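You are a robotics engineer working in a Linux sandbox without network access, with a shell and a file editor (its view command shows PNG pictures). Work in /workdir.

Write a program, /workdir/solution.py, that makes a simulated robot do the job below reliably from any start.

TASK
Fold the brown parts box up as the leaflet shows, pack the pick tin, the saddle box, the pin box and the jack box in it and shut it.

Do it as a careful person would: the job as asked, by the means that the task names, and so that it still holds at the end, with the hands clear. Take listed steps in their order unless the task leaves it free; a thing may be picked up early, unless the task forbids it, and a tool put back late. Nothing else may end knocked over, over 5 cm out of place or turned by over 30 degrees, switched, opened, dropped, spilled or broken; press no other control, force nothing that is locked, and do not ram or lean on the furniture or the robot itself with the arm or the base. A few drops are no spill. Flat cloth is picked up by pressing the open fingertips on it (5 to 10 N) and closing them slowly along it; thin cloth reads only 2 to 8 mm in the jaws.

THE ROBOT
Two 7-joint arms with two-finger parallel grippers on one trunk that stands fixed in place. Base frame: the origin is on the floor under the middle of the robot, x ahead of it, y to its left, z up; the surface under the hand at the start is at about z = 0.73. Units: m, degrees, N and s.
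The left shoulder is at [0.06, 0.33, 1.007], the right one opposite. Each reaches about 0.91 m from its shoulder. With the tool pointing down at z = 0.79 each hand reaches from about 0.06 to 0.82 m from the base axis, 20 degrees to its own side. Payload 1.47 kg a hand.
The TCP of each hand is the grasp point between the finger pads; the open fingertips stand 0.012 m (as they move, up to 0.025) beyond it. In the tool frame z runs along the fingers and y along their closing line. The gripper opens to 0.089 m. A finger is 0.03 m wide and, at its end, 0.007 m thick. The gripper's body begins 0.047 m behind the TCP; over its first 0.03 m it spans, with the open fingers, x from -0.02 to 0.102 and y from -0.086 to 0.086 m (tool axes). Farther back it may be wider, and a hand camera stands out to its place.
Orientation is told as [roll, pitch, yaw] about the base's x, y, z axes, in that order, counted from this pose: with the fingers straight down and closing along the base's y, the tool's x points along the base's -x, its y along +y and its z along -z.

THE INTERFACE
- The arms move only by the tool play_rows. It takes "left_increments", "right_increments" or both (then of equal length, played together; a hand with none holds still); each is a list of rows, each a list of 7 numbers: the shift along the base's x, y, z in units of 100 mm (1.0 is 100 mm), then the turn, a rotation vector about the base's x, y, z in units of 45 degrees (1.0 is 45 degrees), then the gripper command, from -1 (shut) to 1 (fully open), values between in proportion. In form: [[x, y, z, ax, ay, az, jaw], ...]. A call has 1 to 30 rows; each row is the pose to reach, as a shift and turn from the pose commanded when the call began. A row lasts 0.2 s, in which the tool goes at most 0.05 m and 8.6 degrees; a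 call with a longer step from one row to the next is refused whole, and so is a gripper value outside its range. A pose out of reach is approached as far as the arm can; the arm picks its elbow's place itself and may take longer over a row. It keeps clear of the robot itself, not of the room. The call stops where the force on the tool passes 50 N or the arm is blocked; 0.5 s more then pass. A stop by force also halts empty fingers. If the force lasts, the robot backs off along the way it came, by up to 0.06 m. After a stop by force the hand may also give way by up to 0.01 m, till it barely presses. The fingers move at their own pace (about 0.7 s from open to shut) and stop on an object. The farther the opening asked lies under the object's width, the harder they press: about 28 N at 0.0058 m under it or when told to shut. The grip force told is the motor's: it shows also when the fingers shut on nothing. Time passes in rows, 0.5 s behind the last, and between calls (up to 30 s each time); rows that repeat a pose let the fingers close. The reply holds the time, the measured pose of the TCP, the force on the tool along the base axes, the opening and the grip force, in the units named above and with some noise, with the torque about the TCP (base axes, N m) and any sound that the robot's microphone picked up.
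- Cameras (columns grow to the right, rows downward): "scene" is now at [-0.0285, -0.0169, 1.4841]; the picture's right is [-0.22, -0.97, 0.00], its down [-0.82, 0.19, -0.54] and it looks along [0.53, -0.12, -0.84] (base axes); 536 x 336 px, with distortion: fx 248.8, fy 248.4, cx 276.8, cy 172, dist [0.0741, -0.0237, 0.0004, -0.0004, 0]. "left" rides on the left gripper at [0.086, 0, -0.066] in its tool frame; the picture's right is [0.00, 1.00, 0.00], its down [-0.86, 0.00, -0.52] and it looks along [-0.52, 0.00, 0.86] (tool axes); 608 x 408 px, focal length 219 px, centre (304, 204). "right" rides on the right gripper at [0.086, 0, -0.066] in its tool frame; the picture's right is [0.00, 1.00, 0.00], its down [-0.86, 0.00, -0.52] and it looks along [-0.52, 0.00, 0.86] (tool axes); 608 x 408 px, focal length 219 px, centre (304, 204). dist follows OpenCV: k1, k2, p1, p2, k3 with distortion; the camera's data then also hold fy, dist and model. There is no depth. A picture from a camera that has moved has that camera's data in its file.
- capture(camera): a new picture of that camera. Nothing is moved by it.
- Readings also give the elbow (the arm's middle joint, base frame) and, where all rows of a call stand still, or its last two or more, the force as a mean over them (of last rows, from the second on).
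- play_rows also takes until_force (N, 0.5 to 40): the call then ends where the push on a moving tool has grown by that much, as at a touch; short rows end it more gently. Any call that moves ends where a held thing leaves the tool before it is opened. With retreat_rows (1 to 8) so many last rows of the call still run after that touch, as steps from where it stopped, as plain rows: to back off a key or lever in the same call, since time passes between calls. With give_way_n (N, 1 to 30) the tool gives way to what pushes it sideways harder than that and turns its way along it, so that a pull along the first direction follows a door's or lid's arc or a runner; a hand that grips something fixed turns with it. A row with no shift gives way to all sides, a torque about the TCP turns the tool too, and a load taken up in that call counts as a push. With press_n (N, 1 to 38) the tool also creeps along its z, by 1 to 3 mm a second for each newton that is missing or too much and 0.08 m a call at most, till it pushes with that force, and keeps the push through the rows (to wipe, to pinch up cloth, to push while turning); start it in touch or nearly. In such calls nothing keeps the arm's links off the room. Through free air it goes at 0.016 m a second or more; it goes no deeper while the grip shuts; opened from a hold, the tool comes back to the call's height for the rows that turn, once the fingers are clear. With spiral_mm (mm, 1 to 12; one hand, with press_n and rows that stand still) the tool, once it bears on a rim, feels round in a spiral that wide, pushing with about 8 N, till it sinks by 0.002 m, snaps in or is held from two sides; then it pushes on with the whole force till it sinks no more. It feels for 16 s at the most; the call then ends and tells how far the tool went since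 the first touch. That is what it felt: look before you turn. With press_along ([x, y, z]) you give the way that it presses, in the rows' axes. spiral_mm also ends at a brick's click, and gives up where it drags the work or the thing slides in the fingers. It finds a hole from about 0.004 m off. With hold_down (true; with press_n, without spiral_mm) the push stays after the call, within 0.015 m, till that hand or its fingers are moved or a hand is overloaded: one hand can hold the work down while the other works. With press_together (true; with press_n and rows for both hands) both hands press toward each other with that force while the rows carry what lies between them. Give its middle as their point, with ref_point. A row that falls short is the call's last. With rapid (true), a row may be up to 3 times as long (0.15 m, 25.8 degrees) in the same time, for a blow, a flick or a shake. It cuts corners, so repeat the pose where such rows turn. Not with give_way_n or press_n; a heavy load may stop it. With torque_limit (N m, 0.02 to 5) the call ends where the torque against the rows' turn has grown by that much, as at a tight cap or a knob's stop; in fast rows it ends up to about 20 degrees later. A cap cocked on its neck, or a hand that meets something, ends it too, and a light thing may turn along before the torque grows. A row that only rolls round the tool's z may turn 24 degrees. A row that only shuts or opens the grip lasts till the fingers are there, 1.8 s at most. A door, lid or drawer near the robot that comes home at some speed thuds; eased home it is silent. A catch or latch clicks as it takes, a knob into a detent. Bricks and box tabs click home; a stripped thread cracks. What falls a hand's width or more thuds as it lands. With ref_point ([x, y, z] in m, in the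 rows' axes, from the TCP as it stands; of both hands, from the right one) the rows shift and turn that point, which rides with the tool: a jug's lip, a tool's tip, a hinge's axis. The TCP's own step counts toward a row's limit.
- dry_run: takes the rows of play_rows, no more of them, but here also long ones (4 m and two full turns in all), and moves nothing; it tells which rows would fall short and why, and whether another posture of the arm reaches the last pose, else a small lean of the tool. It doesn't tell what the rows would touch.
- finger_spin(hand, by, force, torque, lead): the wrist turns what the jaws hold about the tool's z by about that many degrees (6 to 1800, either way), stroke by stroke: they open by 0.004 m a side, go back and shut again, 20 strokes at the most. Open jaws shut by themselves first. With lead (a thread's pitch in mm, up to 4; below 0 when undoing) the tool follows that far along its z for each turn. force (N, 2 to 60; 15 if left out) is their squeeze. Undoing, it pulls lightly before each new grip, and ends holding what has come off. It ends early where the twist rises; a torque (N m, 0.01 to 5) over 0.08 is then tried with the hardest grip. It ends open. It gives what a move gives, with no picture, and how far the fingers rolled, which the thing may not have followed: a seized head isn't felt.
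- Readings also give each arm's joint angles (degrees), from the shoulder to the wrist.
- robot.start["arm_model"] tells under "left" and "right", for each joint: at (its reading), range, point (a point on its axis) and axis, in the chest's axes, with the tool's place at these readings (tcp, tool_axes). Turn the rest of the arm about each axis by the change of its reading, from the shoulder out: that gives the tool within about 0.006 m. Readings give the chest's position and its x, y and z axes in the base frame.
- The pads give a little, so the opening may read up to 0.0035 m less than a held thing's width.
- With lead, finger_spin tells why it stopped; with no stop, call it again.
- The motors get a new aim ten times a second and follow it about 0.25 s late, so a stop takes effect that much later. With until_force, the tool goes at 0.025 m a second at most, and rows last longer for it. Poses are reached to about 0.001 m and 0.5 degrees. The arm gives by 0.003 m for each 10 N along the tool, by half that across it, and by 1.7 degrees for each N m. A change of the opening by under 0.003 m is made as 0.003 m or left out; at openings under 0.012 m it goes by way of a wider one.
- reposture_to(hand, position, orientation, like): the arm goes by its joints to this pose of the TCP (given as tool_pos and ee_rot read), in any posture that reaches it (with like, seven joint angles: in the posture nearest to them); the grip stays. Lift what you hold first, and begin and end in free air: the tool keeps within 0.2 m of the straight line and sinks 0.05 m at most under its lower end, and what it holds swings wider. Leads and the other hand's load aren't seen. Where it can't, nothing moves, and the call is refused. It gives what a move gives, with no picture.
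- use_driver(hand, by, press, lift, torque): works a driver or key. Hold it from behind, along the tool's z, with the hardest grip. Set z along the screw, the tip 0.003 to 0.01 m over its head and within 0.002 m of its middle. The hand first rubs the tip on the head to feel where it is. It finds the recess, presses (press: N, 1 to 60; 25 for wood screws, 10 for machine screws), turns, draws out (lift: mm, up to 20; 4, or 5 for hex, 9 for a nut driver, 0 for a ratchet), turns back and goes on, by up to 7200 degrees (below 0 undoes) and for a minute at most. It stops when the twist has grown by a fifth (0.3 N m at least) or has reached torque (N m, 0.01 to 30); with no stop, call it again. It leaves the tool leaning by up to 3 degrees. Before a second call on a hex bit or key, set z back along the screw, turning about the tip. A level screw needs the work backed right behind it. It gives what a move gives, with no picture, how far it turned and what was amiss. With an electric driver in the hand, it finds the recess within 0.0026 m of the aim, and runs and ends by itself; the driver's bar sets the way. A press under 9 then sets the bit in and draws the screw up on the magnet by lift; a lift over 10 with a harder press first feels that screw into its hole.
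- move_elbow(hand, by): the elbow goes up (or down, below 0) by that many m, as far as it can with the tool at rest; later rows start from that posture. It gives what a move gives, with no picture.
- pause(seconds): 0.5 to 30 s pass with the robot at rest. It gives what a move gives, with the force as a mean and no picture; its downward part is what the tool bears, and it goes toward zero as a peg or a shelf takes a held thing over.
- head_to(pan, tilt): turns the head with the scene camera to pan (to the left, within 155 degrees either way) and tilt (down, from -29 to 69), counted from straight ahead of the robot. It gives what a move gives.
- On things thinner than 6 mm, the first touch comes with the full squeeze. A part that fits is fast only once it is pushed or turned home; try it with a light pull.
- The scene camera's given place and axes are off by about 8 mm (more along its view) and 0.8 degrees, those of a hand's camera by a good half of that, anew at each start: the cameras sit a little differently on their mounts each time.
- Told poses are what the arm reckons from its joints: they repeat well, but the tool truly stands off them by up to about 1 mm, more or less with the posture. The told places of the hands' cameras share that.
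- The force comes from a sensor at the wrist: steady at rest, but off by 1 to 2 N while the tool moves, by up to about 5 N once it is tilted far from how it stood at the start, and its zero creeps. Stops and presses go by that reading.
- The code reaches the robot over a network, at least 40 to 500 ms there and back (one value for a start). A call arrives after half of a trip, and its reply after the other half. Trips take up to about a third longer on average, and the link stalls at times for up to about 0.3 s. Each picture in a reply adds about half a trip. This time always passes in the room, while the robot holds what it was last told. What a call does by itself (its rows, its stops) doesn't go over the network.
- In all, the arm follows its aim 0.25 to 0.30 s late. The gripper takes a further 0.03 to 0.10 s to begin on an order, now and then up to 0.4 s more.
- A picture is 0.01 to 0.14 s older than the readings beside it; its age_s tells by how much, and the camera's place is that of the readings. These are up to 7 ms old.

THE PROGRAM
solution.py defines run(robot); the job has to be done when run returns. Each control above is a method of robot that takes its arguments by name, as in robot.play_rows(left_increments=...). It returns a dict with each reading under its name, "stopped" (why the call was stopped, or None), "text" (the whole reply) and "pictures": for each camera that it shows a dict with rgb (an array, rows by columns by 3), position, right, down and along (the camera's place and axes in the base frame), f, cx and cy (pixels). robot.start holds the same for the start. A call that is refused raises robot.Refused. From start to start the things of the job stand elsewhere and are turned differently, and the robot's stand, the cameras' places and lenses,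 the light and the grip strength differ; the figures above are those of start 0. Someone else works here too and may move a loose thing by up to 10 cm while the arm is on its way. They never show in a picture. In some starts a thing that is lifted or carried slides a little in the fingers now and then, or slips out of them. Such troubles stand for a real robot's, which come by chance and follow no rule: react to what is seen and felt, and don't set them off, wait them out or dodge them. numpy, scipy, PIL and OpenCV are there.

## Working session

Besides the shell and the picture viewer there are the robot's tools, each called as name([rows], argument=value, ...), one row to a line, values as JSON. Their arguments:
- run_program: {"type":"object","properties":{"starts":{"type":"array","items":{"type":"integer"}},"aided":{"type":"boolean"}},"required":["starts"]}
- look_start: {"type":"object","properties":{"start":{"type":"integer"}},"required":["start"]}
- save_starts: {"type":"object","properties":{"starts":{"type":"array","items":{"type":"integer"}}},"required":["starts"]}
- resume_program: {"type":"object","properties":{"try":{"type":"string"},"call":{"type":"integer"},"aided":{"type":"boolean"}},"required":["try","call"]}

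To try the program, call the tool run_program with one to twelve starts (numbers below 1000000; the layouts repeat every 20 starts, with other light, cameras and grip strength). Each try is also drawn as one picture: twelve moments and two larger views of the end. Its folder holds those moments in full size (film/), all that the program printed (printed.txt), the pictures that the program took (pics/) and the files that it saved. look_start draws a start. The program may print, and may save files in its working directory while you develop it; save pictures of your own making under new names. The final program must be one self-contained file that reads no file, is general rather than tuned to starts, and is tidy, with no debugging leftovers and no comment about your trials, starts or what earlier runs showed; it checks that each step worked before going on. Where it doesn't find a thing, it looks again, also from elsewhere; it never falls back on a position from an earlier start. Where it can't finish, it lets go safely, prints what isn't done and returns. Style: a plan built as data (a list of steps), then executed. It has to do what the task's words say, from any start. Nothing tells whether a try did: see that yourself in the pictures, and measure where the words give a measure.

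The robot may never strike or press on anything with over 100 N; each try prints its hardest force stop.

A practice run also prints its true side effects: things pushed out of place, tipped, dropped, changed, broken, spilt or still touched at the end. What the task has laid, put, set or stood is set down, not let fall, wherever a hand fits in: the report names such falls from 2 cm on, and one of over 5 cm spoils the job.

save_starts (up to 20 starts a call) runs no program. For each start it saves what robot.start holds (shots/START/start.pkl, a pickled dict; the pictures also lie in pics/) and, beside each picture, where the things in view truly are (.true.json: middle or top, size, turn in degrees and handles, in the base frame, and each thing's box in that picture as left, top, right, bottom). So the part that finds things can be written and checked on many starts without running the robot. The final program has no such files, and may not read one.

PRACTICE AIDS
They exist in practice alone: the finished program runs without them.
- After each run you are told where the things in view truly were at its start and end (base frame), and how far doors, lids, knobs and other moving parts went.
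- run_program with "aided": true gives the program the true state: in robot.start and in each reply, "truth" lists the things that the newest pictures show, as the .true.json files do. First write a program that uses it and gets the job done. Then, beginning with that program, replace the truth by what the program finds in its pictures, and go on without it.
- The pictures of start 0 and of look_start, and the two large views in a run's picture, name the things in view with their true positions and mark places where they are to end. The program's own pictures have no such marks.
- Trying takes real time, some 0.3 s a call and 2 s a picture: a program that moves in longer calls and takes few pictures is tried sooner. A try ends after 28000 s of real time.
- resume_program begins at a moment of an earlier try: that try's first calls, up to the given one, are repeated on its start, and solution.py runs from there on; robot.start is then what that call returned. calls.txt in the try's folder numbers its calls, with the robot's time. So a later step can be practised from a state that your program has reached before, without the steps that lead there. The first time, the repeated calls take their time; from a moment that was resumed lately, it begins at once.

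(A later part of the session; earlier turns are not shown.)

```bash
cd /workdir && cat src/job.py
```

```text
# ---------------------------------------------------------------- the job

SIDES = {-1: "left side", 1: "right side"}
WINGS = {-1: "left lid wing", 1: "right lid wing"}
EARS = {(-1, 1): "left back ear", (1, 1): "right back ear", (-1, -1): "left front ear", (1, -1): "right front ear"}
ROLL = ("front wall", "wall top", "inner wall")
ASIDE = -0.32


def finger_reach(direction, lean):
    """How far (mm) the shut, chamfered fingers stand out from their end's middle toward a bearing in the (y, z) plane."""
    corners = [side * across * unit(-lean) + back * unit(90 - lean) for across, back in ((4, 0), (13, 9), (13, 30)) for side in (-1, 1)]
    return max(corner @ unit(direction) for corner in corners)


class Job:
    def __init__(self, robot):
        self.robot, self.arms, self.eyes = robot, Arms(robot), Eyes(robot)
        self.box, self.mat, self.views, self.parts = None, None, {}, {}
        self.carried, self.locked, self.wing_bends = None, False, {}

    # ------------------------------------------------------------ looking

    def lookout(self, hand):
        """A pose high beside the box, from which the hand's camera sees all of it and the arm hides nothing."""
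        x, y, _ = self.box.point(0, 160 if self.box.tipped else 60) if self.box else (0.4, 0.08, 0)
        x = np.clip(x + 0.07, 0.42, min(0.58, self.mat.far - 0.14) if self.mat else 0.5)
        y = SIGN[hand] * np.clip(SIGN[hand] * y + 0.24, 0.12, 0.42)
        return Pose([x, y, TABLE + 0.22], tool(180, 20, 90 * SIGN[hand]), 0)

    def withdraw(self, *hands):
        """Lifts the hands clear and takes them to their lookouts."""
        arms = self.arms
        low = [h for h in hands if arms.aim[h].tip[2] < TABLE + 0.06]
        if low:
            arms.move({h: arms.aim[h].shifted(0.05 * UP) for h in low}, speed=0.12)
            arms.settle(*low)
        arms.go({h: self.lookout(h) for h in hands}, 190)

    def look(self, bent=()):
        self.withdraw(*HANDS)
        for hand in HANDS:
            self.arms.straighten(hand, self.lookout(hand))
        self.views = {camera: self.eyes.view(camera) for camera in ("scene", *HANDS)}
        self.parts = {}
        self.box = self.eyes.find_box(list(self.views.values()), self.box, bent)

    def part(self, name):
        if name not in self.parts:
            self.parts[name] = self.eyes.find_part(list(self.views.values()), name, self.box)
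        return self.parts[name]

    def survey(self):
        """Finds the flat blank, sets the cameras right by it, and maps the mat."""
        arms = self.arms
        arms.note(self.robot.head_to(pan=2, tilt=55))
        self.box = self.mat = None
        for hand in HANDS:
            arms.straighten(hand, self.lookout(hand))
        self.look()
        views, target = list(self.views.values()), self.box.point(0, 50)
        for hand in HANDS:
            shoulder = arms.chain[hand].shoulder
            for turn in (50, 285):
                yaw = bearing(target - shoulder) + SIGN[hand] * turn
                reach = target[:2] - 0.035 * unit(yaw) - shoulder[:2]
                place = shoulder[:2] + reach * min(1, 0.56 / np.linalg.norm(reach))
                arms.go({hand: Pose([min(place[0], 0.52), place[1], TABLE + 0.2], tool(yaw), 0)}, 200)
                views.append(self.eyes.view(hand))
            if hand == RIGHT:
                views.append(self.eyes.view("scene"))
            self.withdraw(hand)
        self.box = self.eyes.calibrate(views, self.box)
        self.parts = {}
        parts = [self.part(name) for name in PARTS]
        self.mat = Mat([v for v in views if v.camera == "scene"], self.box, [p for p in parts if p])

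    def approach(self, poses, height=100):
        """Takes the hands close to the box and makes sure that it has not been moved since the last look."""
        self.arms.go(poses, height)
        camera = OTHER[next(iter(poses))] if len(poses) == 1 else "scene"
        if self.eyes.moved(self.views[camera], self.eyes.view(camera), self.box):
            raise Trouble("the box has been moved")

    def station(self, name):
        """Where the box is worked on, so that both hands reach and the lid stays clear of the leaflet."""
        near, far = self.mat.near, self.mat.far
        if name == "sides" and wrap(self.box.yaw) < 0:
            return Frame(min(max(0.42, near + 0.12), far - 0.32), 0.02, -90)
        if name == "sides":
            return Frame(min(max(0.45, near + 0.19), far - 0.21), 0.02, 90)
        if name == "wings":
            return Frame(max(min(0.575, far - 0.1), near + 0.27), -0.01, 78)
        return Frame(max(0.45, near + 0.135), {"walls": 0.02, "flap": -0.06, "packing": -0.03}[name], 0)

    def stands_at(self, name):
        goal = self.station(name)
        return self.box.distance(goal) < 35 and abs(wrap(self.box.yaw - goal.yaw)) < 12

    # ------------------------------------------------------------ the parts

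    def choose_grip(self, name, part, upright):
        """The tool's turn and lean on the part that is within reach and keeps clearest of other things."""
        others = [p for p in map(self.part, PARTS) if p and p is not self.part(name)]
        choices = []
        for turn in (90, -90) if upright else (0, 90, 180, -90):
            for lean in (0,) if upright else (0, 12, -12, 22, 32):
                pose = self.grip_pose(part, turn, lean, 14)
                across, camera = pose.axes[:, 1], pose.axes[:, 0]
                fingers = [pose.tip + side * across * (pose.gap / 2 + out * MM) + along * camera * MM
                           for side in (-1, 1) for out in (0, 12) for along in (-15, 0, 15)]
                squeeze = min((np.max(np.abs(p.local(f)[:2]) - np.array(p.size[:2]) / 2) for p in others for f in fingers), default=50)
                body = pose.backed(65).tip
                room = min(self.mat.room(p) for p in (body + 0.1 * camera, body + 0.08 * across, body - 0.08 * across))
                cost = abs(lean) + 8 * max(0, 6 - squeeze) + 2000 * max(0, 0.025 - room)
                choices.append((cost + abs(self.arms.turn_of(RIGHT, pose.axes) + (250 if upright else 130)) / 40, turn, lean))
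        for _, turn, lean in sorted(choices):
            pose = self.grip_pose(part, turn, lean, 14)
            if self.arms.chain[RIGHT].reaches(pose) and self.arms.chain[RIGHT].reaches(pose.backed(60)):
                return turn, lean
        raise Trouble(f"the {name} is out of reach")

    @staticmethod
    def grip_pose(part, turn, lean, slack):
        width = part.size[0 if turn % 180 else 1]
        return part.pose(0, 0, 4.5 + 15 * abs(unit(lean)[1]), tool(turn, lean, turn), width + slack)

    def pick_up(self, name, upright):
        """Grips the part after a last look from close above it; returns the part as found and the grip."""
        arms, part = self.arms, self.part(name)
        if part is None:
            raise Trouble(f"the {name} is not in sight")
        for _ in range(4):
            grip = self.choose_grip(name, part, upright)
            arms.go({RIGHT: self.grip_pose(part, *grip, 20).backed(60)}, 90)
            expected, part = part, self.eyes.find_part([self.eyes.view(RIGHT)], name, self.box)
            if part is None:
                raise Trouble(f"the {name} is no longer where it was")
            part = Part(*part.origin[:2], expected.yaw + wrap(part.yaw - expected.yaw, 180), part.size)
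            if part.distance(expected) < 12 and abs(part.yaw - expected.yaw) < 12:
                break
        else:
            raise Trouble(f"the {name} does not lie still")
        arms.move({RIGHT: [self.grip_pose(part, *grip, 14).backed(26), self.grip_pose(part, *grip, 14)]}, speed=0.08)
        arms.move({RIGHT: self.grip_pose(part, *grip, -8)}, rest=1)
        self.carried = name, part.size[0 if grip[0] % 180 else 1]
        self.check_grip()
        return part, grip

    def check_grip(self):
        name, width = self.carried
        if not -5 < self.arms.opening(RIGHT) - width < 3:
            raise Trouble(f"the {name} is not in the fingers")

    def put_down(self, pose, slack):
        """Lowers the carried part to the pose, which is on its support, and opens the fingers."""
        arms = self.arms
        self.check_grip()
        before = arms.force(RIGHT)[2]
        arms.move({RIGHT: [pose.shifted(0.015 * UP), pose.shifted(0.008 * UP)]}, speed=0.1, carrying=True)
        arms.move({RIGHT: pose.shifted(-0.0005 * UP)}, speed=0.04, carrying=True)
        self.check_grip()
        if arms.force(RIGHT)[2] - before > 15:
            raise Trouble(f"the {self.carried[0]} has met something on its way down")
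        pose, self.carried = pose.opened(self.carried[1] + slack), None
        arms.move({RIGHT: pose}, rest=1)
        arms.move({RIGHT: pose.backed(60)}, speed=0.12)

    def free_spot(self, name):
        """The place on the right of the mat, out of the folding's way, that is nearest to hand."""
        others = [p for p in map(self.part, PARTS) if p and p is not self.part(name)]
        first = max(0.35, self.mat.near + 0.07)
        spots = [Frame(x, y, 0) for x in np.arange(first, first + 0.3, 0.01) for y in np.arange(ASIDE - 0.025, -0.6, -0.01)]
        spots = [s for s in spots if self.mat.room(s.origin) > 0.09 and all(s.distance(p) > 88 for p in others)]
        if not spots:
            raise Trouble(f"there is no free place for the {name}")
        return min(spots, key=lambda s: s.origin[0] - 1.05 * s.origin[1])

    def set_aside(self, name):
        spot = self.free_spot(name)
        part, grip = self.pick_up(name, upright=False)
        pose = self.grip_pose(Part(*spot.origin[:2], -90 - grip[0], part.size), *grip, -8)
        above = pose.shifted(0.024 * UP)
        self.arms.go({RIGHT: above}, (above.tip[2] - TABLE) / MM, carrying=True)
        self.put_down(pose, 14)

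    def is_aside(self, name):
        part = self.part(name)
        return part is not None and part.origin[1] < ASIDE and part.origin[0] < 0.62 and self.mat.room(part.origin) > 0.085

    def pack(self, name):
        """Carries the part low to the front wall, over it, and down to its place."""
        part, _ = self.pick_up(name, upright=True)
        (x, y), gap, arms, box = SLOTS[name], part.size[0] - 8, self.arms, self.box
        arms.go({RIGHT: box.pose(x, -120, 29, tool(90), gap)}, 29, carrying=True)
        self.check_grip()
        if self.eyes.moved(self.views[LEFT], self.eyes.view(LEFT), box):
            raise Trouble("the box has been moved")
        arms.move({RIGHT: [box.pose(x, -112, 61, tool(90), gap), box.pose(x, y, 61, tool(90), gap)]}, speed=0.15, carrying=True)
        self.put_down(box.pose(x, y, 7.5, tool(90), gap), 6)

    def is_packed(self, name):
        part = self.part(name)
        return part is not None and bool(np.all(np.abs(self.box.local(part.origin)[:2] - (0, 2)) < (60, 46)))

    # ------------------------------------------------------------ ways to handle card

    def hold(self, hand, x, y, toward, lean=18, height=100):
        """Presses the card on the table with shut fingers, and keeps that push while the other hand works."""
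        arms = self.arms
        touch = self.box.pose(x, y, 3 + 15 * unit(lean)[1], tool(toward + 180, lean, toward))
        self.approach({hand: touch.shifted(0.012 * UP)}, height)
        free = arms.force(hand)
        arms.move({hand: [touch, touch.shifted(-0.014 * UP)]}, speed=0.03, rest=2)
        arms.move({hand: arms.aim[hand].shifted((arms.force(hand) - free) * (1, 1, 0) / 1600)}, rest=1)
        arms.play({hand: [arms.aim[hand]] * 3}, press_n=28, press_along=[0, 0, -1], hold_down=True)

    def pry(self, hinge, width, path, push):
        """Sets a fingertip on the table against a panel's edge and lifts the edge by friction, which leaves it ajar."""
        arms, hand = self.arms, hinge.hand
        arms.go({hand: hinge.pose(width + 6, 20, 3, 50)}, 80)
        arms.move({hand: [hinge.pose(width + 6, z, 3, 50) for z in (8, -2)]}, speed=0.04)
        floor = hinge.outer_finger(arms.measured(hand))[1]
        arms.move({hand: hinge.pose(width + 4, floor, 3, 50)})
        arms.move({hand: [hinge.pose(width + 4 + d, floor + z, lean, 50) for d, z, lean in path]},
                  speed=0.02, wait=8, press_n=push, press_along=(-hinge.out).tolist())

    def lift(self, hinge, width, angle, push=12):
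        """Gets the outer finger under a panel that stands at this angle, and raises it to 60 degrees."""
        arms, hand = self.arms, hinge.hand
        if angle < 10:
            self.pry(hinge, width, [(*(width * (unit(a) - (1, 0))), 3 + 0.7 * a) for a in (12, 24, 36, 48)], push)
            arms.move({hand: [hinge.under(40, width - 2, 38, 50), hinge.under(30, width + 12, 38, 40)]}, speed=0.05)
        else:
            arms.go({hand: hinge.under(40, width + 22, 38, 30)}, 80)
        if angle < 28:
            arms.move({hand: hinge.pose(width + 7, 5.4, 38, 30)}, speed=0.06)
            arms.move({hand: [hinge.pose(width - 12, 5.4, 38, 30), hinge.under(25, width - 13, 38, 28)]}, speed=0.04)
        arms.move({hand: [hinge.under(40, width - 16, 38), hinge.under(60, 0.55 * width, 28)]}, speed=0.04)

    def pinch(self, hand, pose, thickness=3):
        self.arms.move({hand: pose}, rest=1)
        if not thickness - 1.8 < self.arms.opening(hand) < thickness + 4:
            raise Trouble("the card is not between the fingers")

    def grab(self, hand, pose, height, thickness=3):
        self.approach({hand: pose.opened(36).backed(50)}, height)
        self.arms.move({hand: pose.opened(36)}, speed=0.08)
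        self.pinch(hand, pose, thickness)

    def release(self, hand):
        pose = self.arms.aim[hand].opened(40)
        self.arms.move({hand: [pose, pose.backed(55)]}, speed=0.08)

    def drag(self, hand, goal):
        """Slides and turns the gripped box to the goal, keeping it off the leaflet."""
        box, grip, way = self.box, self.arms.aim[hand], []
        for part in np.linspace(0, 1, 9)[1:]:
            turn, place = part * wrap(goal.yaw - box.yaw), box.origin + part * (goal.origin - box.origin)
            ahead = (box.outline() @ rot("z", box.yaw + turn)[0]).max() * MM
            place[0] = min(place[0], self.mat.far - 0.025 - ahead)
            way.append(grip.swung(box.origin, UP, turn).shifted(place - box.origin))
        self.arms.move({hand: way}, speed=0.1, turn=30, carrying=True)
        self.box = Box(*place[:2], goal.yaw, box.angles)

    def bring(self, name):
        """Takes the box by its right side wall to a station."""
        box = self.box
        hand = RIGHT if wrap(box.yaw) < -20 else LEFT
        if box.tipped:
            pose = box.pose(86.5, 18.6, 32, tool(90)).swung(box.point(0, 69.1, 1.5), box.axes[:, 0], -box["tray"])
            pose = Pose(pose.tip, box.axes @ tool(90, 18, 90), 0)
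        else:
            pose = Hinge(box, (86.5, 0), 0, hand).astride(90, 0)
        self.grab(hand, pose, 180 if box["back wall"] > 20 else 100)
        self.drag(hand, self.station(name))
< truncated lines 278-303 >
...0)}, carrying=True)
        if not self.stands_at("sides"):
            self.drag(hand, self.station("sides"))
            hinge = self.side_hinge(hand)[1]
        arms.move({hand: hinge.astride(52, 0)}, turn=30)
        self.release(hand)

    def sides_up(self, count):
        return self.stands_at("sides") and sum(self.box[name] > 30 for name in SIDES.values()) >= count

    def crease_sides(self):
        """Both hands bend the side walls far inward, against each other, so that they spring back to upright."""
        arms, hinges = self.arms, {h: self.side_hinge(h)[1] for h in HANDS}

        def along(points):
            return {h: [hinge.centred(d, z, 15) for d, z in points] for h, hinge in hinges.items()}

        path = [(35, 18), (14, 21), (0, 23), (-12, 26), (-22, 28), (-29, 27), (-35.5, 20)]
        self.approach({h: way[0] for h, way in along([(62, 18)]).items()}, 80)
        arms.move(along(path), speed=0.05)
        arms.pause(7)
        arms.move(along(path[-2::-1]), speed=0.03)

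    def fold_ears(self, end):
        """Sweeps the two ears at the back (1) or the front (-1) inward, well past square."""
        arms, box, hand = self.arms, self.box, LEFT if end > 0 else RIGHT
        self.hold(OTHER[hand], 0, 4 - 4 * end, -90 * end, lean=22)
        for side in (-1, 1):
            def behind(angle, radius, offset):
                cos, sin = unit(angle)
                return box.pose(side * (87 + offset - 0.95 * radius * sin), end * (76.6 + radius * cos), 16, tool(90 * end + 180, 15, 90 * end))

            if box[EARS[side, end]] < 55:
                way = [behind(a, 44, 13) for a in (-20, 0, 30, 60, 85)] + [behind(a, 36, -13) for a in (100, 120, 138)]
                arms.go({hand: behind(-48, 45, 13)}, 75)
                arms.move({hand: way}, speed=0.07)
                arms.pause(2)
                arms.move({hand: way[-2:-5:-1]}, speed=0.05)

    def ears_in(self, end):
        return all(self.box[EARS[side, end]] >= 55 for side in (-1, 1))

    def fold_front_wall(self):
        """Lifts the front wall by its far end, and bends it and the wall top over into the box."""
        arms, hinge = self.arms, Hinge(self.box, (0, -69.1), -90, RIGHT)
        bend = sum(self.box[name] for name in ROLL)
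        self.hold(LEFT, 0, 18, 90)
        if bend < 7:
            self.pry(hinge, 103, ((-3, 20, 10), (-10, 36, 18), (-22, 49, 27), (-36, 56, 35)), 8)
            arms.move({RIGHT: [hinge.pose(85, 48, 38, 50), hinge.pose(105, 35, 38, 40)]}, speed=0.04)
        else:
            arms.go({RIGHT: hinge.pose(120, 35, 38, 40)})
        if bend < 35:
            arms.move({RIGHT: hinge.pose(112, 5.4, 38, 30)}, speed=0.06)
            way = [hinge.pose(*p) for p in ((85, 8, 38, 30), (72, 24, 42, 26), (58, 40, 42, 24), (38, 55, 30, 24), (16, 62, 14, 24))]
            arms.move({RIGHT: way}, speed=0.05)
            arms.move({RIGHT: [way[-2], hinge.pose(60, 44, 42, 26), hinge.pose(105, 75, 42, 26)]}, speed=0.06)
        arms.move({RIGHT: [hinge.centred(115, 60, 25), hinge.centred(100, 38, 25)]}, speed=0.1)
        way = [hinge.centred(d, z, 20) for d, z in ((65, 45), (45, 60), (15, 72), (-10, 75), (-30, 65), (-40, 50), (-42, 35), (-38, 27))]
        arms.move({RIGHT: way + [hinge.centred(-33, 21, 15)]}, speed=0.05)
        arms.pause(2)
        arms.move({RIGHT: way[-2:-5:-1] + [hinge.centred(d, z, 20) for d, z in ((-10, 80), (15, 85), (40, 85), (70, 90))]}, speed=0.05)

    def front_wall_up(self):
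        return self.locked or self.box["front wall"] + self.box["wall top"] > 75

    def roll_inner_wall(self):
        """One finger stands the front wall up, the other curls the inner wall down and squeezes its tabs home."""
        arms, hinge = self.arms, Hinge(self.box, (0, -69.1), -90, RIGHT)
        self.hold(LEFT, 0, 18, 90)
        arms.go({RIGHT: hinge.pose(66, 60, 50, 80)}, 130)
        arms.move({RIGHT: hinge.pose(32, 28, 50, 80)}, speed=0.06)
        way = [hinge.pose(*p) for p in ((16, 33, 50, 80), (1, 36, 50, 80), (1, 34, 48, 58))]
        way += [hinge.spanning(*p) for p in (((-43, 53), (1, 22)), ((-41, 32), (1, 17)), ((-28, 18), (1, 15)),
                                             ((-16, 15), (1, 15)), ((-9, 15), (1.5, 15)), ((-4, 15), (-3, 15)))]
        clicks = arms.clicks
        arms.move({RIGHT: way}, speed=0.03, turn=20)
        for lean in (0, 6, -4, 10, -4, 12, -6, 12, -6, 14, -6, 0):
            middle = (arms.measured(RIGHT).tip - hinge.origin) @ hinge.out / MM
            self.locked = arms.clicks >= clicks + 2 or arms.opening(RIGHT) < 10.3
            arms.move({RIGHT: hinge.centred(middle, 15, 0 if self.locked else lean)}, turn=15, rest=2)
            if self.locked:
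                break
        self.release(RIGHT)

    def inner_wall_locked(self):
        self.locked = self.locked and self.box["front wall"] > 78
        return self.locked

    def fold_back_wall(self):
        """Rolls the tray over onto its back wall, so that the table creases it, and leaves the lid lying flat."""
        arms, box = self.arms, self.box
        grip, pivot, axis = box.pose(0, -65.6, 10, tool(180)), box.point(0, 69.1, 1.5), -box.axes[:, 0]

        def rolled(tray, hand, push):
            pads = grip.backed(15).swung(pivot, axis, tray).tip
            pads += push * MM * (pivot - pads) / np.linalg.norm(pivot - pads)
            return Pose(pads, grip.swung(pivot, axis, hand).axes, 0).backed(-15)

        self.grab(LEFT, grip, 100, thickness=10)
        arms.move({LEFT: [rolled(*p) for p in ((15, 17, 0), (30, 35, 0), (45, 53, 0), (60, 70, 3), (75, 83, 6), (90, 90, 6))]},
                  speed=0.08, turn=20, carrying=True)
        arms.pause(4)
        arms.move({LEFT: [rolled(*p) for p in ((80, 83, 3), (65, 68, 0), (50, 50, 0))]}, speed=0.08, turn=20, carrying=True)
        self.drag(LEFT, self.station("flap"))
        self.release(LEFT)

    def square_up(self, hinge, angle):
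        """Bends a wing or the flap to square and lets it spring back."""
        self.lift(hinge, 41, angle)
        way = [hinge.under(*p) for p in ((40, 22.5, 38), (60, 22.5, 28), (80, 22.5, 10), (92, 22.5, 0))]
        self.arms.move({hinge.hand: way[2:]}, speed=0.04)
        self.arms.move({hinge.hand: way[-2::-1] + [hinge.under(40, 57, 38)]}, speed=0.06)

    def fold_flap(self):
        """The flap gets only a light crease: its spring against the front wall is what keeps the lid shut."""
        self.hold(RIGHT, -55, 195, 180, lean=25, height=180)
        self.square_up(Hinge(self.box, (40, 246), 90, LEFT), self.box["lid flap"])

    def fold_wing(self, side):
        """Overbends a wing so that it springs back to square; farther each time that it has stayed short."""
        arms, hand, angle = self.arms, LEFT if side > 0 else RIGHT, self.box[WINGS[side]]
        hinge = Hinge(self.box, (82 * side, 196), 90 - 90 * side, hand)
        self.hold(OTHER[hand], -40 * side, 185, 90 + 90 * side, lean=25)
        if angle < 40:
            self.square_up(hinge, angle)
            arms.move({hand: [hinge.centred(57, 22, 20), hinge.centred(47, 14, 20)]}, speed=0.06)
        else:
            arms.go({hand: hinge.centred(50, 16, 20)}, 80)
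        bend = self.wing_bends[side] = min(172, self.wing_bends[side] + 1.5 * (90 - angle)) if angle > 60 and side in self.wing_bends else 157
        way = [hinge.centred(26, 13, 18), hinge.centred(12, 15, 15)]
        for radius, (cos, sin) in zip((17, 22, 25.4, 25.4), map(unit, np.linspace(110, bend, 4))):
            way.append(hinge.centred(radius * cos + 4 * sin + 4, radius * sin - 1.5 * cos + 2.5, 15))
        arms.move({hand: way}, speed=0.05)
        arms.pause(4)
        arms.move({hand: way[-2::-1]}, speed=0.025)

    def set_tray_down(self):
        """Turns the box back by a wing and raises the lid until the tray stands on its floor."""
        self.grab(LEFT, self.box.pose(82, 190, 16, tool(90, 15, 90)), 120)
        self.drag(LEFT, self.station("packing"))
        box, grip = self.box, self.arms.aim[LEFT]
        way = [grip.swung(box.point(0, 69.1, 1.5), box.axes[:, 0], part * box["tray"]) for part in (0.25, 0.5, 0.75, 1)]
        self.arms.move({LEFT: way}, speed=0.08, turn=20, carrying=True)
        self.release(LEFT)

    def shut_lid(self):
        """The left hand swings the lid over and backs the box; the right one steadies it, then tucks the flap in."""
        arms, box = self.arms, self.box
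        behind, crease = Hinge(box, (0, 0), 90, LEFT), np.array([69.1, 50.4])

        def pushing(angle, radius, clear=0):
            point = (69.1, 1.5) + 48.9 * unit(min(angle, 90)) + radius * unit(angle)
            return behind.centred(*(point + (1.5 + finger_reach(angle + 90, 45) + clear) * unit(angle - 90)), 45)

        def clamping(angle, depth):
            backstop = np.array([70.5, 45])
            start = crease + (1.5 - depth) * unit(angle - 90) - backstop
            along = start @ unit(angle)
            return behind.spanning(backstop + start + (np.sqrt(along ** 2 - start @ start + 76 ** 2) - along) * unit(angle), backstop)

        def tucking(angle, flap, clear=0):
            y, z = crease + 128 * unit(angle) + 32 * unit(angle + flap) + (1.5 + finger_reach(angle + flap + 90, -45) + clear) * unit(angle + flap - 90)
            return box.pose(0, y, max(z, 59), tool(180, 45, -90))

        def in_front(y, z, lean=52):
            return box.pose(0, y, z, tool(180, lean, -90))

        start = min(box["back wall"] + box["lid"] - 2, 80)
        self.approach({RIGHT: in_front(-60, 68), LEFT: pushing(start, 135, 45)}, 190)
        arms.move({RIGHT: [in_front(-60, 58), in_front(-60, 51)]}, speed=0.03, rest=2)
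        arms.move({LEFT: pushing(start, 100, 8)}, speed=0.1)
        arms.move({LEFT: [pushing(a, np.interp(a, (41, 90, 138), (100, 80, 68))) for a in np.linspace(start + 6, 138, 9)]}, speed=0.08)
        arms.move({LEFT: clamping(138, 0)}, speed=0.04)
        arms.move({RIGHT: [in_front(-61, 62), in_front(-100, 75), in_front(-100, 150, 45), tucking(138, 40, 10)]}, speed=0.1)
        free = arms.force(LEFT)
        for stages in (((138, 50), (139, 65), (140, 80), (142, 95), (145, 112)), ((150, 114), (155, 115)), ((159, 115), (164, 113))):
            arms.move({LEFT: [clamping(a, 1) for a, _ in stages], RIGHT: [tucking(*s) for s in stages]}, speed=0.04)
            if (arms.force(LEFT) - free)[2] > 12:
                raise Trouble("the lid is caught on a wall")
        arms.move({RIGHT: in_front(-100, 70, 45)}, speed=0.04)
        for angle in (170, 175, 180):
            arms.move({LEFT: clamping(angle, 1.5)}, speed=0.02)
            if (arms.force(LEFT) - free)[2] > 12:
                raise Trouble("the lid is caught on a wall")
        arms.pause(6)
        pose = arms.aim[LEFT]
        arms.move({LEFT: [pose.shifted(box.axes @ by * MM) for by in ((0, 6, 5), (0, 12, 35))]}, speed=0.015)

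    def is_shut(self):
        return self.box["back wall"] + self.box["lid"] > 172

    # ------------------------------------------------------------ running the plan

    def let_go(self):
        """Sets down what is carried, frees both hands and draws them back."""
        arms = self.arms
        arms.settle(*HANDS)
        if self.carried and arms.opening(RIGHT) > self.carried[1] - 5:
            pose = arms.aim[RIGHT]
            try:
                arms.move({RIGHT: pose.shifted((TABLE + 0.004 - pose.tip[2]) * UP)}, speed=0.025, until_force=4)
            except Trouble:
                pass
        self.carried = None
        for hand in HANDS:
            pose = arms.aim[hand]
            if pose.tip[2] < TABLE + 0.19:
                if arms.opening(hand) > pose.gap / MM + 1.2:
                    pose = pose.opened(arms.opening(hand) + 16)
                arms.move({hand: [pose, pose.backed(50)]}, speed=0.06)
        arms.settle(*HANDS)

    def carry_out(self, step):
        """Repeats a step until its test holds on a fresh look; tells whether it came to that."""
        troubled = False
        for attempt in range(step.tries + 1):
            try:
                if troubled:
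                    self.let_go()
                if attempt and self.mat:
                    self.look(step.bends)
                troubled = False
                if step.done(self, *step.args):
                    return True
                if attempt < step.tries:
                    step.act(self, *step.args)
            except Trouble as trouble:
                print(f"{step.name}: {trouble}")
                troubled = True
        return False


Step = namedtuple("Step", "name act done args bends tries", defaults=((), (), 4))

PLAN = [
    Step("find the blank", Job.survey, lambda job: job.mat is not None),
    *(Step(f"set the {name} aside", Job.set_aside, Job.is_aside, (name,), tries=5) for name in PARTS),
    Step("raise the first side", Job.raise_side, lambda job: job.sides_up(1), bends=tuple(SIDES.values())),
    Step("raise the second side", Job.raise_side, lambda job: job.sides_up(2), bends=tuple(SIDES.values())),
    Step("crease the sides", Job.crease_sides, lambda job: min(job.box[name] for name in SIDES.values()) > 78,
         bends=(*SIDES.values(), *EARS.values())),
    Step("turn the front to the right hand", Job.bring, Job.stands_at, ("walls",)),
    Step("fold the back ears in", Job.fold_ears, Job.ears_in, (1,), (EARS[-1, 1], EARS[1, 1])),
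    Step("fold the front ears in", Job.fold_ears, Job.ears_in, (-1,), (EARS[-1, -1], EARS[1, -1])),
    Step("fold the front wall up", Job.fold_front_wall, Job.front_wall_up, bends=ROLL),
    Step("roll the inner wall into its slots", Job.roll_inner_wall, Job.inner_wall_locked, bends=ROLL),
    Step("fold the back wall up", Job.fold_back_wall, lambda job: job.box.tipped, bends=("back wall", "tray")),
    Step("bring the flap to the left hand", Job.bring, Job.stands_at, ("flap",)),
    Step("fold the lid's flap", Job.fold_flap, lambda job: job.box["lid flap"] > 30, bends=("lid flap",)),
    Step("turn the wings to the hands", Job.bring, Job.stands_at, ("wings",)),
    *(Step(f"fold the {name}", Job.fold_wing, lambda job, side: job.box[WINGS[side]] > 85, (side,), (name,)) for side, name in WINGS.items()),
    Step("set the tray down", Job.set_tray_down, lambda job: not job.box.tipped, bends=("tray",)),
    Step("bring the tray to the parts", Job.bring, Job.stands_at, ("packing",)),
    *(Step(f"pack the {name}", Job.pack, Job.is_packed, (name,), tries=5) for name in PARTS),
    Step("shut the lid", Job.shut_lid, Job.is_shut, bends=("back wall", "lid", "lid flap")),
]


def run(robot):
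    job = Job(robot)
    for index, step in enumerate(PLAN):
        if not job.carry_out(step):
            try:
                job.let_go()
                job.withdraw(*HANDS)
            except Trouble as trouble:
                print(f"drawing back: {trouble}")
            print("Not done: " + "; ".join(s.name for s in PLAN[index:]))
            return
    print("The box is folded, packed and shut.")
```

```bash
cd /workdir && sed -n 275,306p src/job.py; cat src/vision.py src/log.py src/aided.py; cat dv.py
```

```text
            pose = Hinge(box, (86.5, 0), 0, hand).astride(90, 0)
        self.grab(hand, pose, 180 if box["back wall"] > 20 else 100)
        self.drag(hand, self.station(name))
        self.release(hand)

    # ------------------------------------------------------------ the leaflet's steps

    def side_hinge(self, hand):
        """The side wall that faces this hand's way: its sign along the box's x, and its hinge."""
        side = 1 if SIGN[hand] * self.box.axes[1, 0] > 0 else -1
        return side, Hinge(self.box, (86.5 * side, 0), 90 - 90 * side, hand)

    def raise_side(self):
        """Raises a side wall and, by it, brings the blank to where both hands can work on it."""
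        arms, box = self.arms, self.box
        up = [h for h in HANDS if box[SIDES[self.side_hinge(h)[0]]] > 30]
        if up and self.stands_at("sides"):
            hand = OTHER[up[0]]
        elif up:
            hand = up[0]
        else:
            hand = RIGHT if arms.chain[RIGHT].reaches(self.side_hinge(RIGHT)[1].pose(62, 5, 38, 30)) else LEFT
        side, hinge = self.side_hinge(hand)
        self.hold(OTHER[hand], 0, 0, -90 * SIGN[hand] - box.yaw)
        self.lift(hinge, 49.5, box[SIDES[side]], push=14)
        arms.move({hand: hinge.under(70, 22, 20)}, speed=0.04)
        self.pinch(hand, hinge.astride(70, 0))
        self.withdraw(OTHER[hand])
        arms.move({hand: hinge.astride(90, 0)}, carrying=True)
        if not self.stands_at("sides"):
            self.drag(hand, self.station("sides"))
            hinge = self.side_hinge(hand)[1]

# ---------------------------------------------------------------- the things

class Box(Frame):
    """The parts box: the place of its floor, the angle of each crease, and how far the tray is tipped back."""

    def __init__(self, x, y, yaw, angles):
        super().__init__(x, y, yaw)
        self.angles = dict(angles)

    def __getitem__(self, name):
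        return self.angles.get(name, 0.0)

    @property
    def tipped(self):
        return self["tray"] > 20

    def outline(self):
        """Corner points that span the box, in its own frame."""
        front = -75 if self["front wall"] > 60 else -175
        return np.array([(x * s, y, 0) for s in (-1, 1) for x, y in ((83, front), (125, max(front, -125)), (123, 222), (70, 287))])


class Part(Frame):
    def __init__(self, x, y, yaw, size):
        super().__init__(x, y, yaw)
        self.size = size


# ---------------------------------------------------------------- the cameras

class View:
    """One picture, with its camera's place."""

    def __init__(self, camera, picture):
        self.camera, self.picture = camera, picture
        self.position = np.array(picture["position"], float)
        self.axes = np.array([picture["right"], picture["down"], picture["along"]], float)
        self.rgb = np.asarray(picture["rgb"], np.float32)
        smooth = np.log(cv2.GaussianBlur(self.rgb, (0, 0), 0.8) + 2)
        tint = smooth[..., [0, 2]] - smooth[..., [1]]
        greenish = (tint[..., 0] < -0.12) & (tint[..., 1] < 0.02) & (smooth[..., 1] > 4)
        self.tint = tint - np.median(tint[greenish], axis=0)
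        self.light = smooth[..., 1] - np.median(smooth[..., 1][greenish])
        self.mat = (np.linalg.norm(self.tint, axis=2) < 0.11) & (self.light > -1)
        self.card = (np.linalg.norm(self.tint - (0.44, -0.18), axis=2) < 0.16) & (self.light > -1)

    def project(self, points):
        local = (points - self.position) @ self.axes.T
        x, y = (local[..., k] / np.maximum(local[..., 2], 1e-3) for k in (0, 1))
        if self.picture.get("dist") is not None:
            k1, k2, p1, p2, k3 = self.picture["dist"]
            r2 = x * x + y * y
            r2c = np.minimum(r2, 2.5)
            scale = 1 + r2c * (k1 + r2c * (k2 + r2c * k3))
            x, y = x * scale + 2 * p1 * x * y + p2 * (r2 + 2 * x * x), y * scale + p1 * (r2 + 2 * y * y) + 2 * p2 * x * y
        p = self.picture
        return np.stack([p["f"] * x + p["cx"] - 0.5, p.get("fy", p["f"]) * y + p["cy"] - 0.5], -1)

    @staticmethod
    def sample(image, pixels):
        flat = np.clip(pixels, -1e4, 1e4).astype(np.float32)
        return cv2.remap(image.astype(np.float32), flat[..., 0], flat[..., 1], cv2.INTER_LINEAR)


class Mat:
    """The free part of the green mat: its near edge, its far end at the leaflet, and the room round each place."""

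    STEP, X, Y = 0.005, np.arange(0.1, 1.0, 0.005), np.arange(-0.7, 0.6, 0.005)

    def __init__(self, views, box, parts):
        grid = np.stack(np.meshgrid(self.X, self.Y, [TABLE], indexing="ij"), -1)[:, :, 0]
        mat = np.any([v.sample(v.mat, v.project(grid)) > 0.5 for v in views], axis=0)
        mat = cv2.morphologyEx(mat.astype(np.uint8), cv2.MORPH_OPEN, np.ones((5, 5), np.uint8)) > 0
        middle = np.abs(self.Y + 0.2) < 0.2
        self.near = self.X[np.argmax(mat[:, middle].mean(axis=1) > 0.3)]
        local = box.local(grid)
        free = mat | (grid[..., 0] < self.near + 0.02) | ((np.abs(local[..., 0]) < 150) & (np.abs(local[..., 1] - 56) < 245))
        for part in parts:
            free |= np.linalg.norm(grid[..., :2] - part.origin[:2] - (0.007, 0), axis=2) < 0.055
        taken = cv2.morphologyEx((~free).astype(np.uint8), cv2.MORPH_OPEN, np.ones((9, 9), np.uint8))
        self.distances = cv2.distanceTransform(1 - taken, cv2.DIST_L2, 5) * self.STEP
        ahead = taken[:, np.abs(self.Y - 0.02) < 0.2].any(axis=1) & (self.X > self.near + 0.3)
        self.far = self.X[np.argmax(ahead)] if ahead.any() else self.X[-1]

    def room(self, point):
        """The distance (m) from a point to the nearest thing that stands on or beside the mat."""
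        return self.distances[np.abs(self.X - point[0]).argmin(), np.abs(self.Y - point[1]).argmin()]


class Eyes:
    def __init__(self, robot):
        self.robot = robot

    def view(self, camera):
        return View(camera, self.robot.capture(camera=camera)["pictures"][camera])



# ================================================================ development only
import pickle, time
np.set_printoptions(precision=1, suppress=True, linewidth=200)
SH={'left side':'LS','right side':'RS','left front ear':'LFE','right front ear':'RFE','left back ear':'LBE','right back ear':'RBE','front wall':'FW','wall top':'WT','inner wall':'IW','back wall':'BW','lid':'LID','left lid wing':'LW','right lid wing':'RW','lid flap':'FL','tray':'TR'}
LOG=open('log.txt','w'); REC=[]; KNOWN={}; ST={'n':0,'t':0,'step':'','job':None}
def log(*a): print(*a,file=LOG,flush=True)
class Logged:
    def __init__(s,robot): s.r=robot; s.start=robot.start; s.Refused=robot.Refused
    def __getattr__(s,n):
        def call(**k):
            r=getattr(s.r,n)(**k); ST['n']+=1; ST['t']=r.get('time_s',ST['t']); ST['reply']=r
            T=things(r); ch={k:T[k]['now'] for k in SH if k in T and abs(T[k]['now']-KNOWN.get(k,0))>1.5}; KNOWN.update({k:T[k]['now'] for k in SH if k in T})
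            if n!='capture':
                import inspect
                where='/'.join(f'{f.function}' for f in inspect.stack()[1:7][::-1] if f.function not in ('play','move','carry_out','run','_co','carry'))
                log(f"#{ST['n']} {r.get('time_s')} {where} {[a for a in k if 'incr' not in a] or ''} {r.get('stopped') or ''} "+' '.join(f"\n     {h[0]} q={np.round(r[h+'_joint angles']).astype(int).tolist()} p={np.round(np.array(r[h+'_tool_pos'])*1e3,1).tolist()} f={r[h+'_ft_force']} o={r[h+'_opening']*1e3:.1f}" for h in HANDS if h+'_increments' in k or k.get('hand')==h or n=='pause')+' '+str({a:v for a,v in r.items() if not any(w in a for w in ('left_','right_','time_s','chest','head','text','pictures','truth','stopped','joints allow'))} or ''))
            if ch: log('     T '+' '.join(f'{SH[k]}={v:.0f}' for k,v in ch.items()),[round(c*1e3) for c in T['brown parts box']['centre']]+[T['brown parts box']['yaw'],T['brown parts box']['tilt']] if 'brown parts box' in T else '')
            return r
        return call
def things(r):
    t=r.get('truth') or []
    return {x['name'].replace('brown parts box ',''):x for x in (t['things'] if isinstance(t,dict) else t) if x['name'].startswith('brown parts') or x['name'] in PARTS}
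_view=Eyes.view
def view(self,camera):
    v=_view(self,camera); v.truth=things(ST['reply']); v.call=ST['n']; return v
Eyes.view=view
def true_box(views,old):
    T={}
    for v in views: T.update(v.truth)
    if 'brown parts box' not in T: return None
    b=T['brown parts box']; ang=dict(old.angles) if old else {}; ang.update(KNOWN)
    ang.update({k:T[k]['now'] for k in SH if k in T}); ang['tray']=b['tilt']
    flat={'left side':(-86.5,0),'right side':(86.5,0),'back wall':(0,69.1),'front wall':(0,-69.1)}
    lid={'back wall':(0,69.1),'lid':(0,118),'left lid wing':(-82,182),'right lid wing':(82,182),'lid flap':(0,246)}
    P=lid if b['tilt']>10 else {**flat,**lid} if abs(ang.get('back wall',0))+abs(ang.get('lid',0))<3 else flat
    pts=[(v,T[k]['pivot'][:2]) for k,v in P.items() if k in T]+([((0,0),b['centre'][:2])] if b['tilt']<=10 else [])
    a=np.array([p[0] for p in pts])*MM; c=np.array([p[1] for p in pts]); am,cm=a.mean(0),c.mean(0); H=(a-am).T@(c-cm); yaw=b['yaw']
    if len(pts)>2: yaw+=np.clip(wrap(np.degrees(np.arctan2(H[0,1]-H[1,0],H[0,0]+H[1,1]))-yaw),-.5,.5)
    return Box(*(cm-rot('z',yaw)[:2,:2]@am),yaw,ang)
def true_part(views,name):
    for v in views:
        if name in v.truth:
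            t=v.truth[name]
            if t['tilt']>10: log('TILTED',t)
            return Part(*t['centre'][:2],t['yaw'],PARTS[name])
def record(kind,views,**more):
    REC.append(dict(kind=kind,step=ST['step'],calls=[(v.call,v.camera) for v in views],truth=[v.truth for v in views],**more)); pickle.dump(REC,open('rec.pkl','wb'))
def plain(b): return b and (b.origin[0],b.origin[1],b.yaw,dict(b.angles))
SEEN={}
def state(b):
    now={SH[k]:round(v) for k,v in b.angles.items() if k in SH and abs(v-SEEN.get(SH[k],0))>2.5}; SEEN.update(now)
    return f"({b.origin[0]*1e3:.0f},{b.origin[1]*1e3:.0f},{b.yaw:.0f}) "+' '.join(f'{k}={v}' for k,v in now.items())
_co=Job.carry_out
def carry(self,step):
    ST['step']=step.name; ST['job']=self; log(f"== {step.name} (after call {ST['n']})")
    pickle.dump(dict(box=plain(self.box),mat=self.mat and self.mat.__dict__,locked=self.locked,bends=self.wing_bends,call=ST['n'],eyes={k:v for k,v in self.eyes.__dict__.items() if k!='robot'}),open(f'step{PLAN.index(step):02d}.pkl','wb'))
    ok=_co(self,step)
    if step is PLAN[0] and ok: log(f'mat {self.mat.near:.3f} {self.mat.far:.3f}')
    return ok
Job.carry_out=carry
_run=run
def run(robot):
    robot=Logged(robot)
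    if RESUME:
        d=pickle.load(open(f'/workdir/runs/{RESUME[0]}/step{RESUME[1]:02d}.pkl','rb')); job=Job(robot); ST['n']=d['call']
        job.box=Box(*d['box']); job.mat=Mat.__new__(Mat); job.mat.__dict__.update(d['mat']); job.locked=d['locked']; job.wing_bends=d['bends']; job.eyes.__dict__.update(d['eyes']); job.look()
        for step in PLAN[RESUME[1]:STOP]:
            if not job.carry_out(step): print('FAILED',step.name); break
    else:
        if STOP: del PLAN[STOP:]
        _run(robot)
    print('sim',round(ST['t']),'calls',ST['n'])
def find_box(self,views,old,bent=()):
    b=true_box(views,old)
    if b is None: raise Trouble('no box in sight')
    record('box',views,old=plain(old),true=plain(b),bent=bent); log('LOOK',ST['step'],'|',state(b)); return b
def find_part(self,views,name,box):
    p=true_part(views,name); record('part',views,name=name,box=plain(box)); return p
def calibrate(self,views,box):
    b=true_box(views,box); record('cal',views,true=plain(b)); return b
def moved(self,before,now,box):
    b=true_box([now],box); m=b is not None and (b.distance(box)>4 or abs(wrap(b.yaw-box.yaw))>2.5); record('moved',[before,now],moved=m,box=plain(box)); return m
Eyes.find_box,Eyes.find_part,Eyes.calibrate,Eyes.moved=find_box,find_part,calibrate,moved
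"offline helpers"
import sys,pickle,json,glob,types,os,numpy as np,cv2
np.set_printoptions(precision=1,suppress=True,linewidth=200)
S=types.ModuleType('S'); exec(compile(''.join(open(f'/workdir/src/{n}.py').read() for n in ('head','motion','vision','job')),'S','exec'),S.__dict__)
class Run:
    def __init__(s,name):
        s.dir=glob.glob(f'/workdir/runs/{int(name):03d}_*')[0]; s.rec=pickle.load(open(s.dir+'/rec.pkl','rb'))
        calls=[int(l.split()[0]) for l in open(s.dir+'/calls.txt') if l.split() and l.split()[-1]=='capture']
        files=sorted((f for f in glob.glob(s.dir+'/pics/*.png') if not os.path.basename(f).startswith('000')),key=lambda f:int(os.path.basename(f).split('_')[0]))
        s.files=dict(zip(calls[::-1],files[::-1])); s.cache={}
    def picture(s,call):
        f=s.files[call]; p=json.load(open(f[:-4]+'.json')); p['rgb']=cv2.imread(f)[...,::-1].copy(); return p
    def view(s,call,cam,eyes=None):
        assert s.files[call].endswith(cam+'.png'),(call,cam,s.files[call])
        return S.View(cam,s.picture(call),*([eyes.mounts[cam]] if eyes else []))
    def views(s,r,eyes=None): return [s.view(*c,eyes) for c in r['calls']]
def sheet(ims,cols,out='/workdir/v/a.png',size=(608,408)):
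    ims=[cv2.resize(i,size,interpolation=cv2.INTER_CUBIC) for i in ims]; ims+=[ims[0]*0]*(-len(ims)%cols)
    cv2.imwrite(out,np.vstack([np.hstack(ims[i:i+cols]) for i in range(0,len(ims),cols)]))
```

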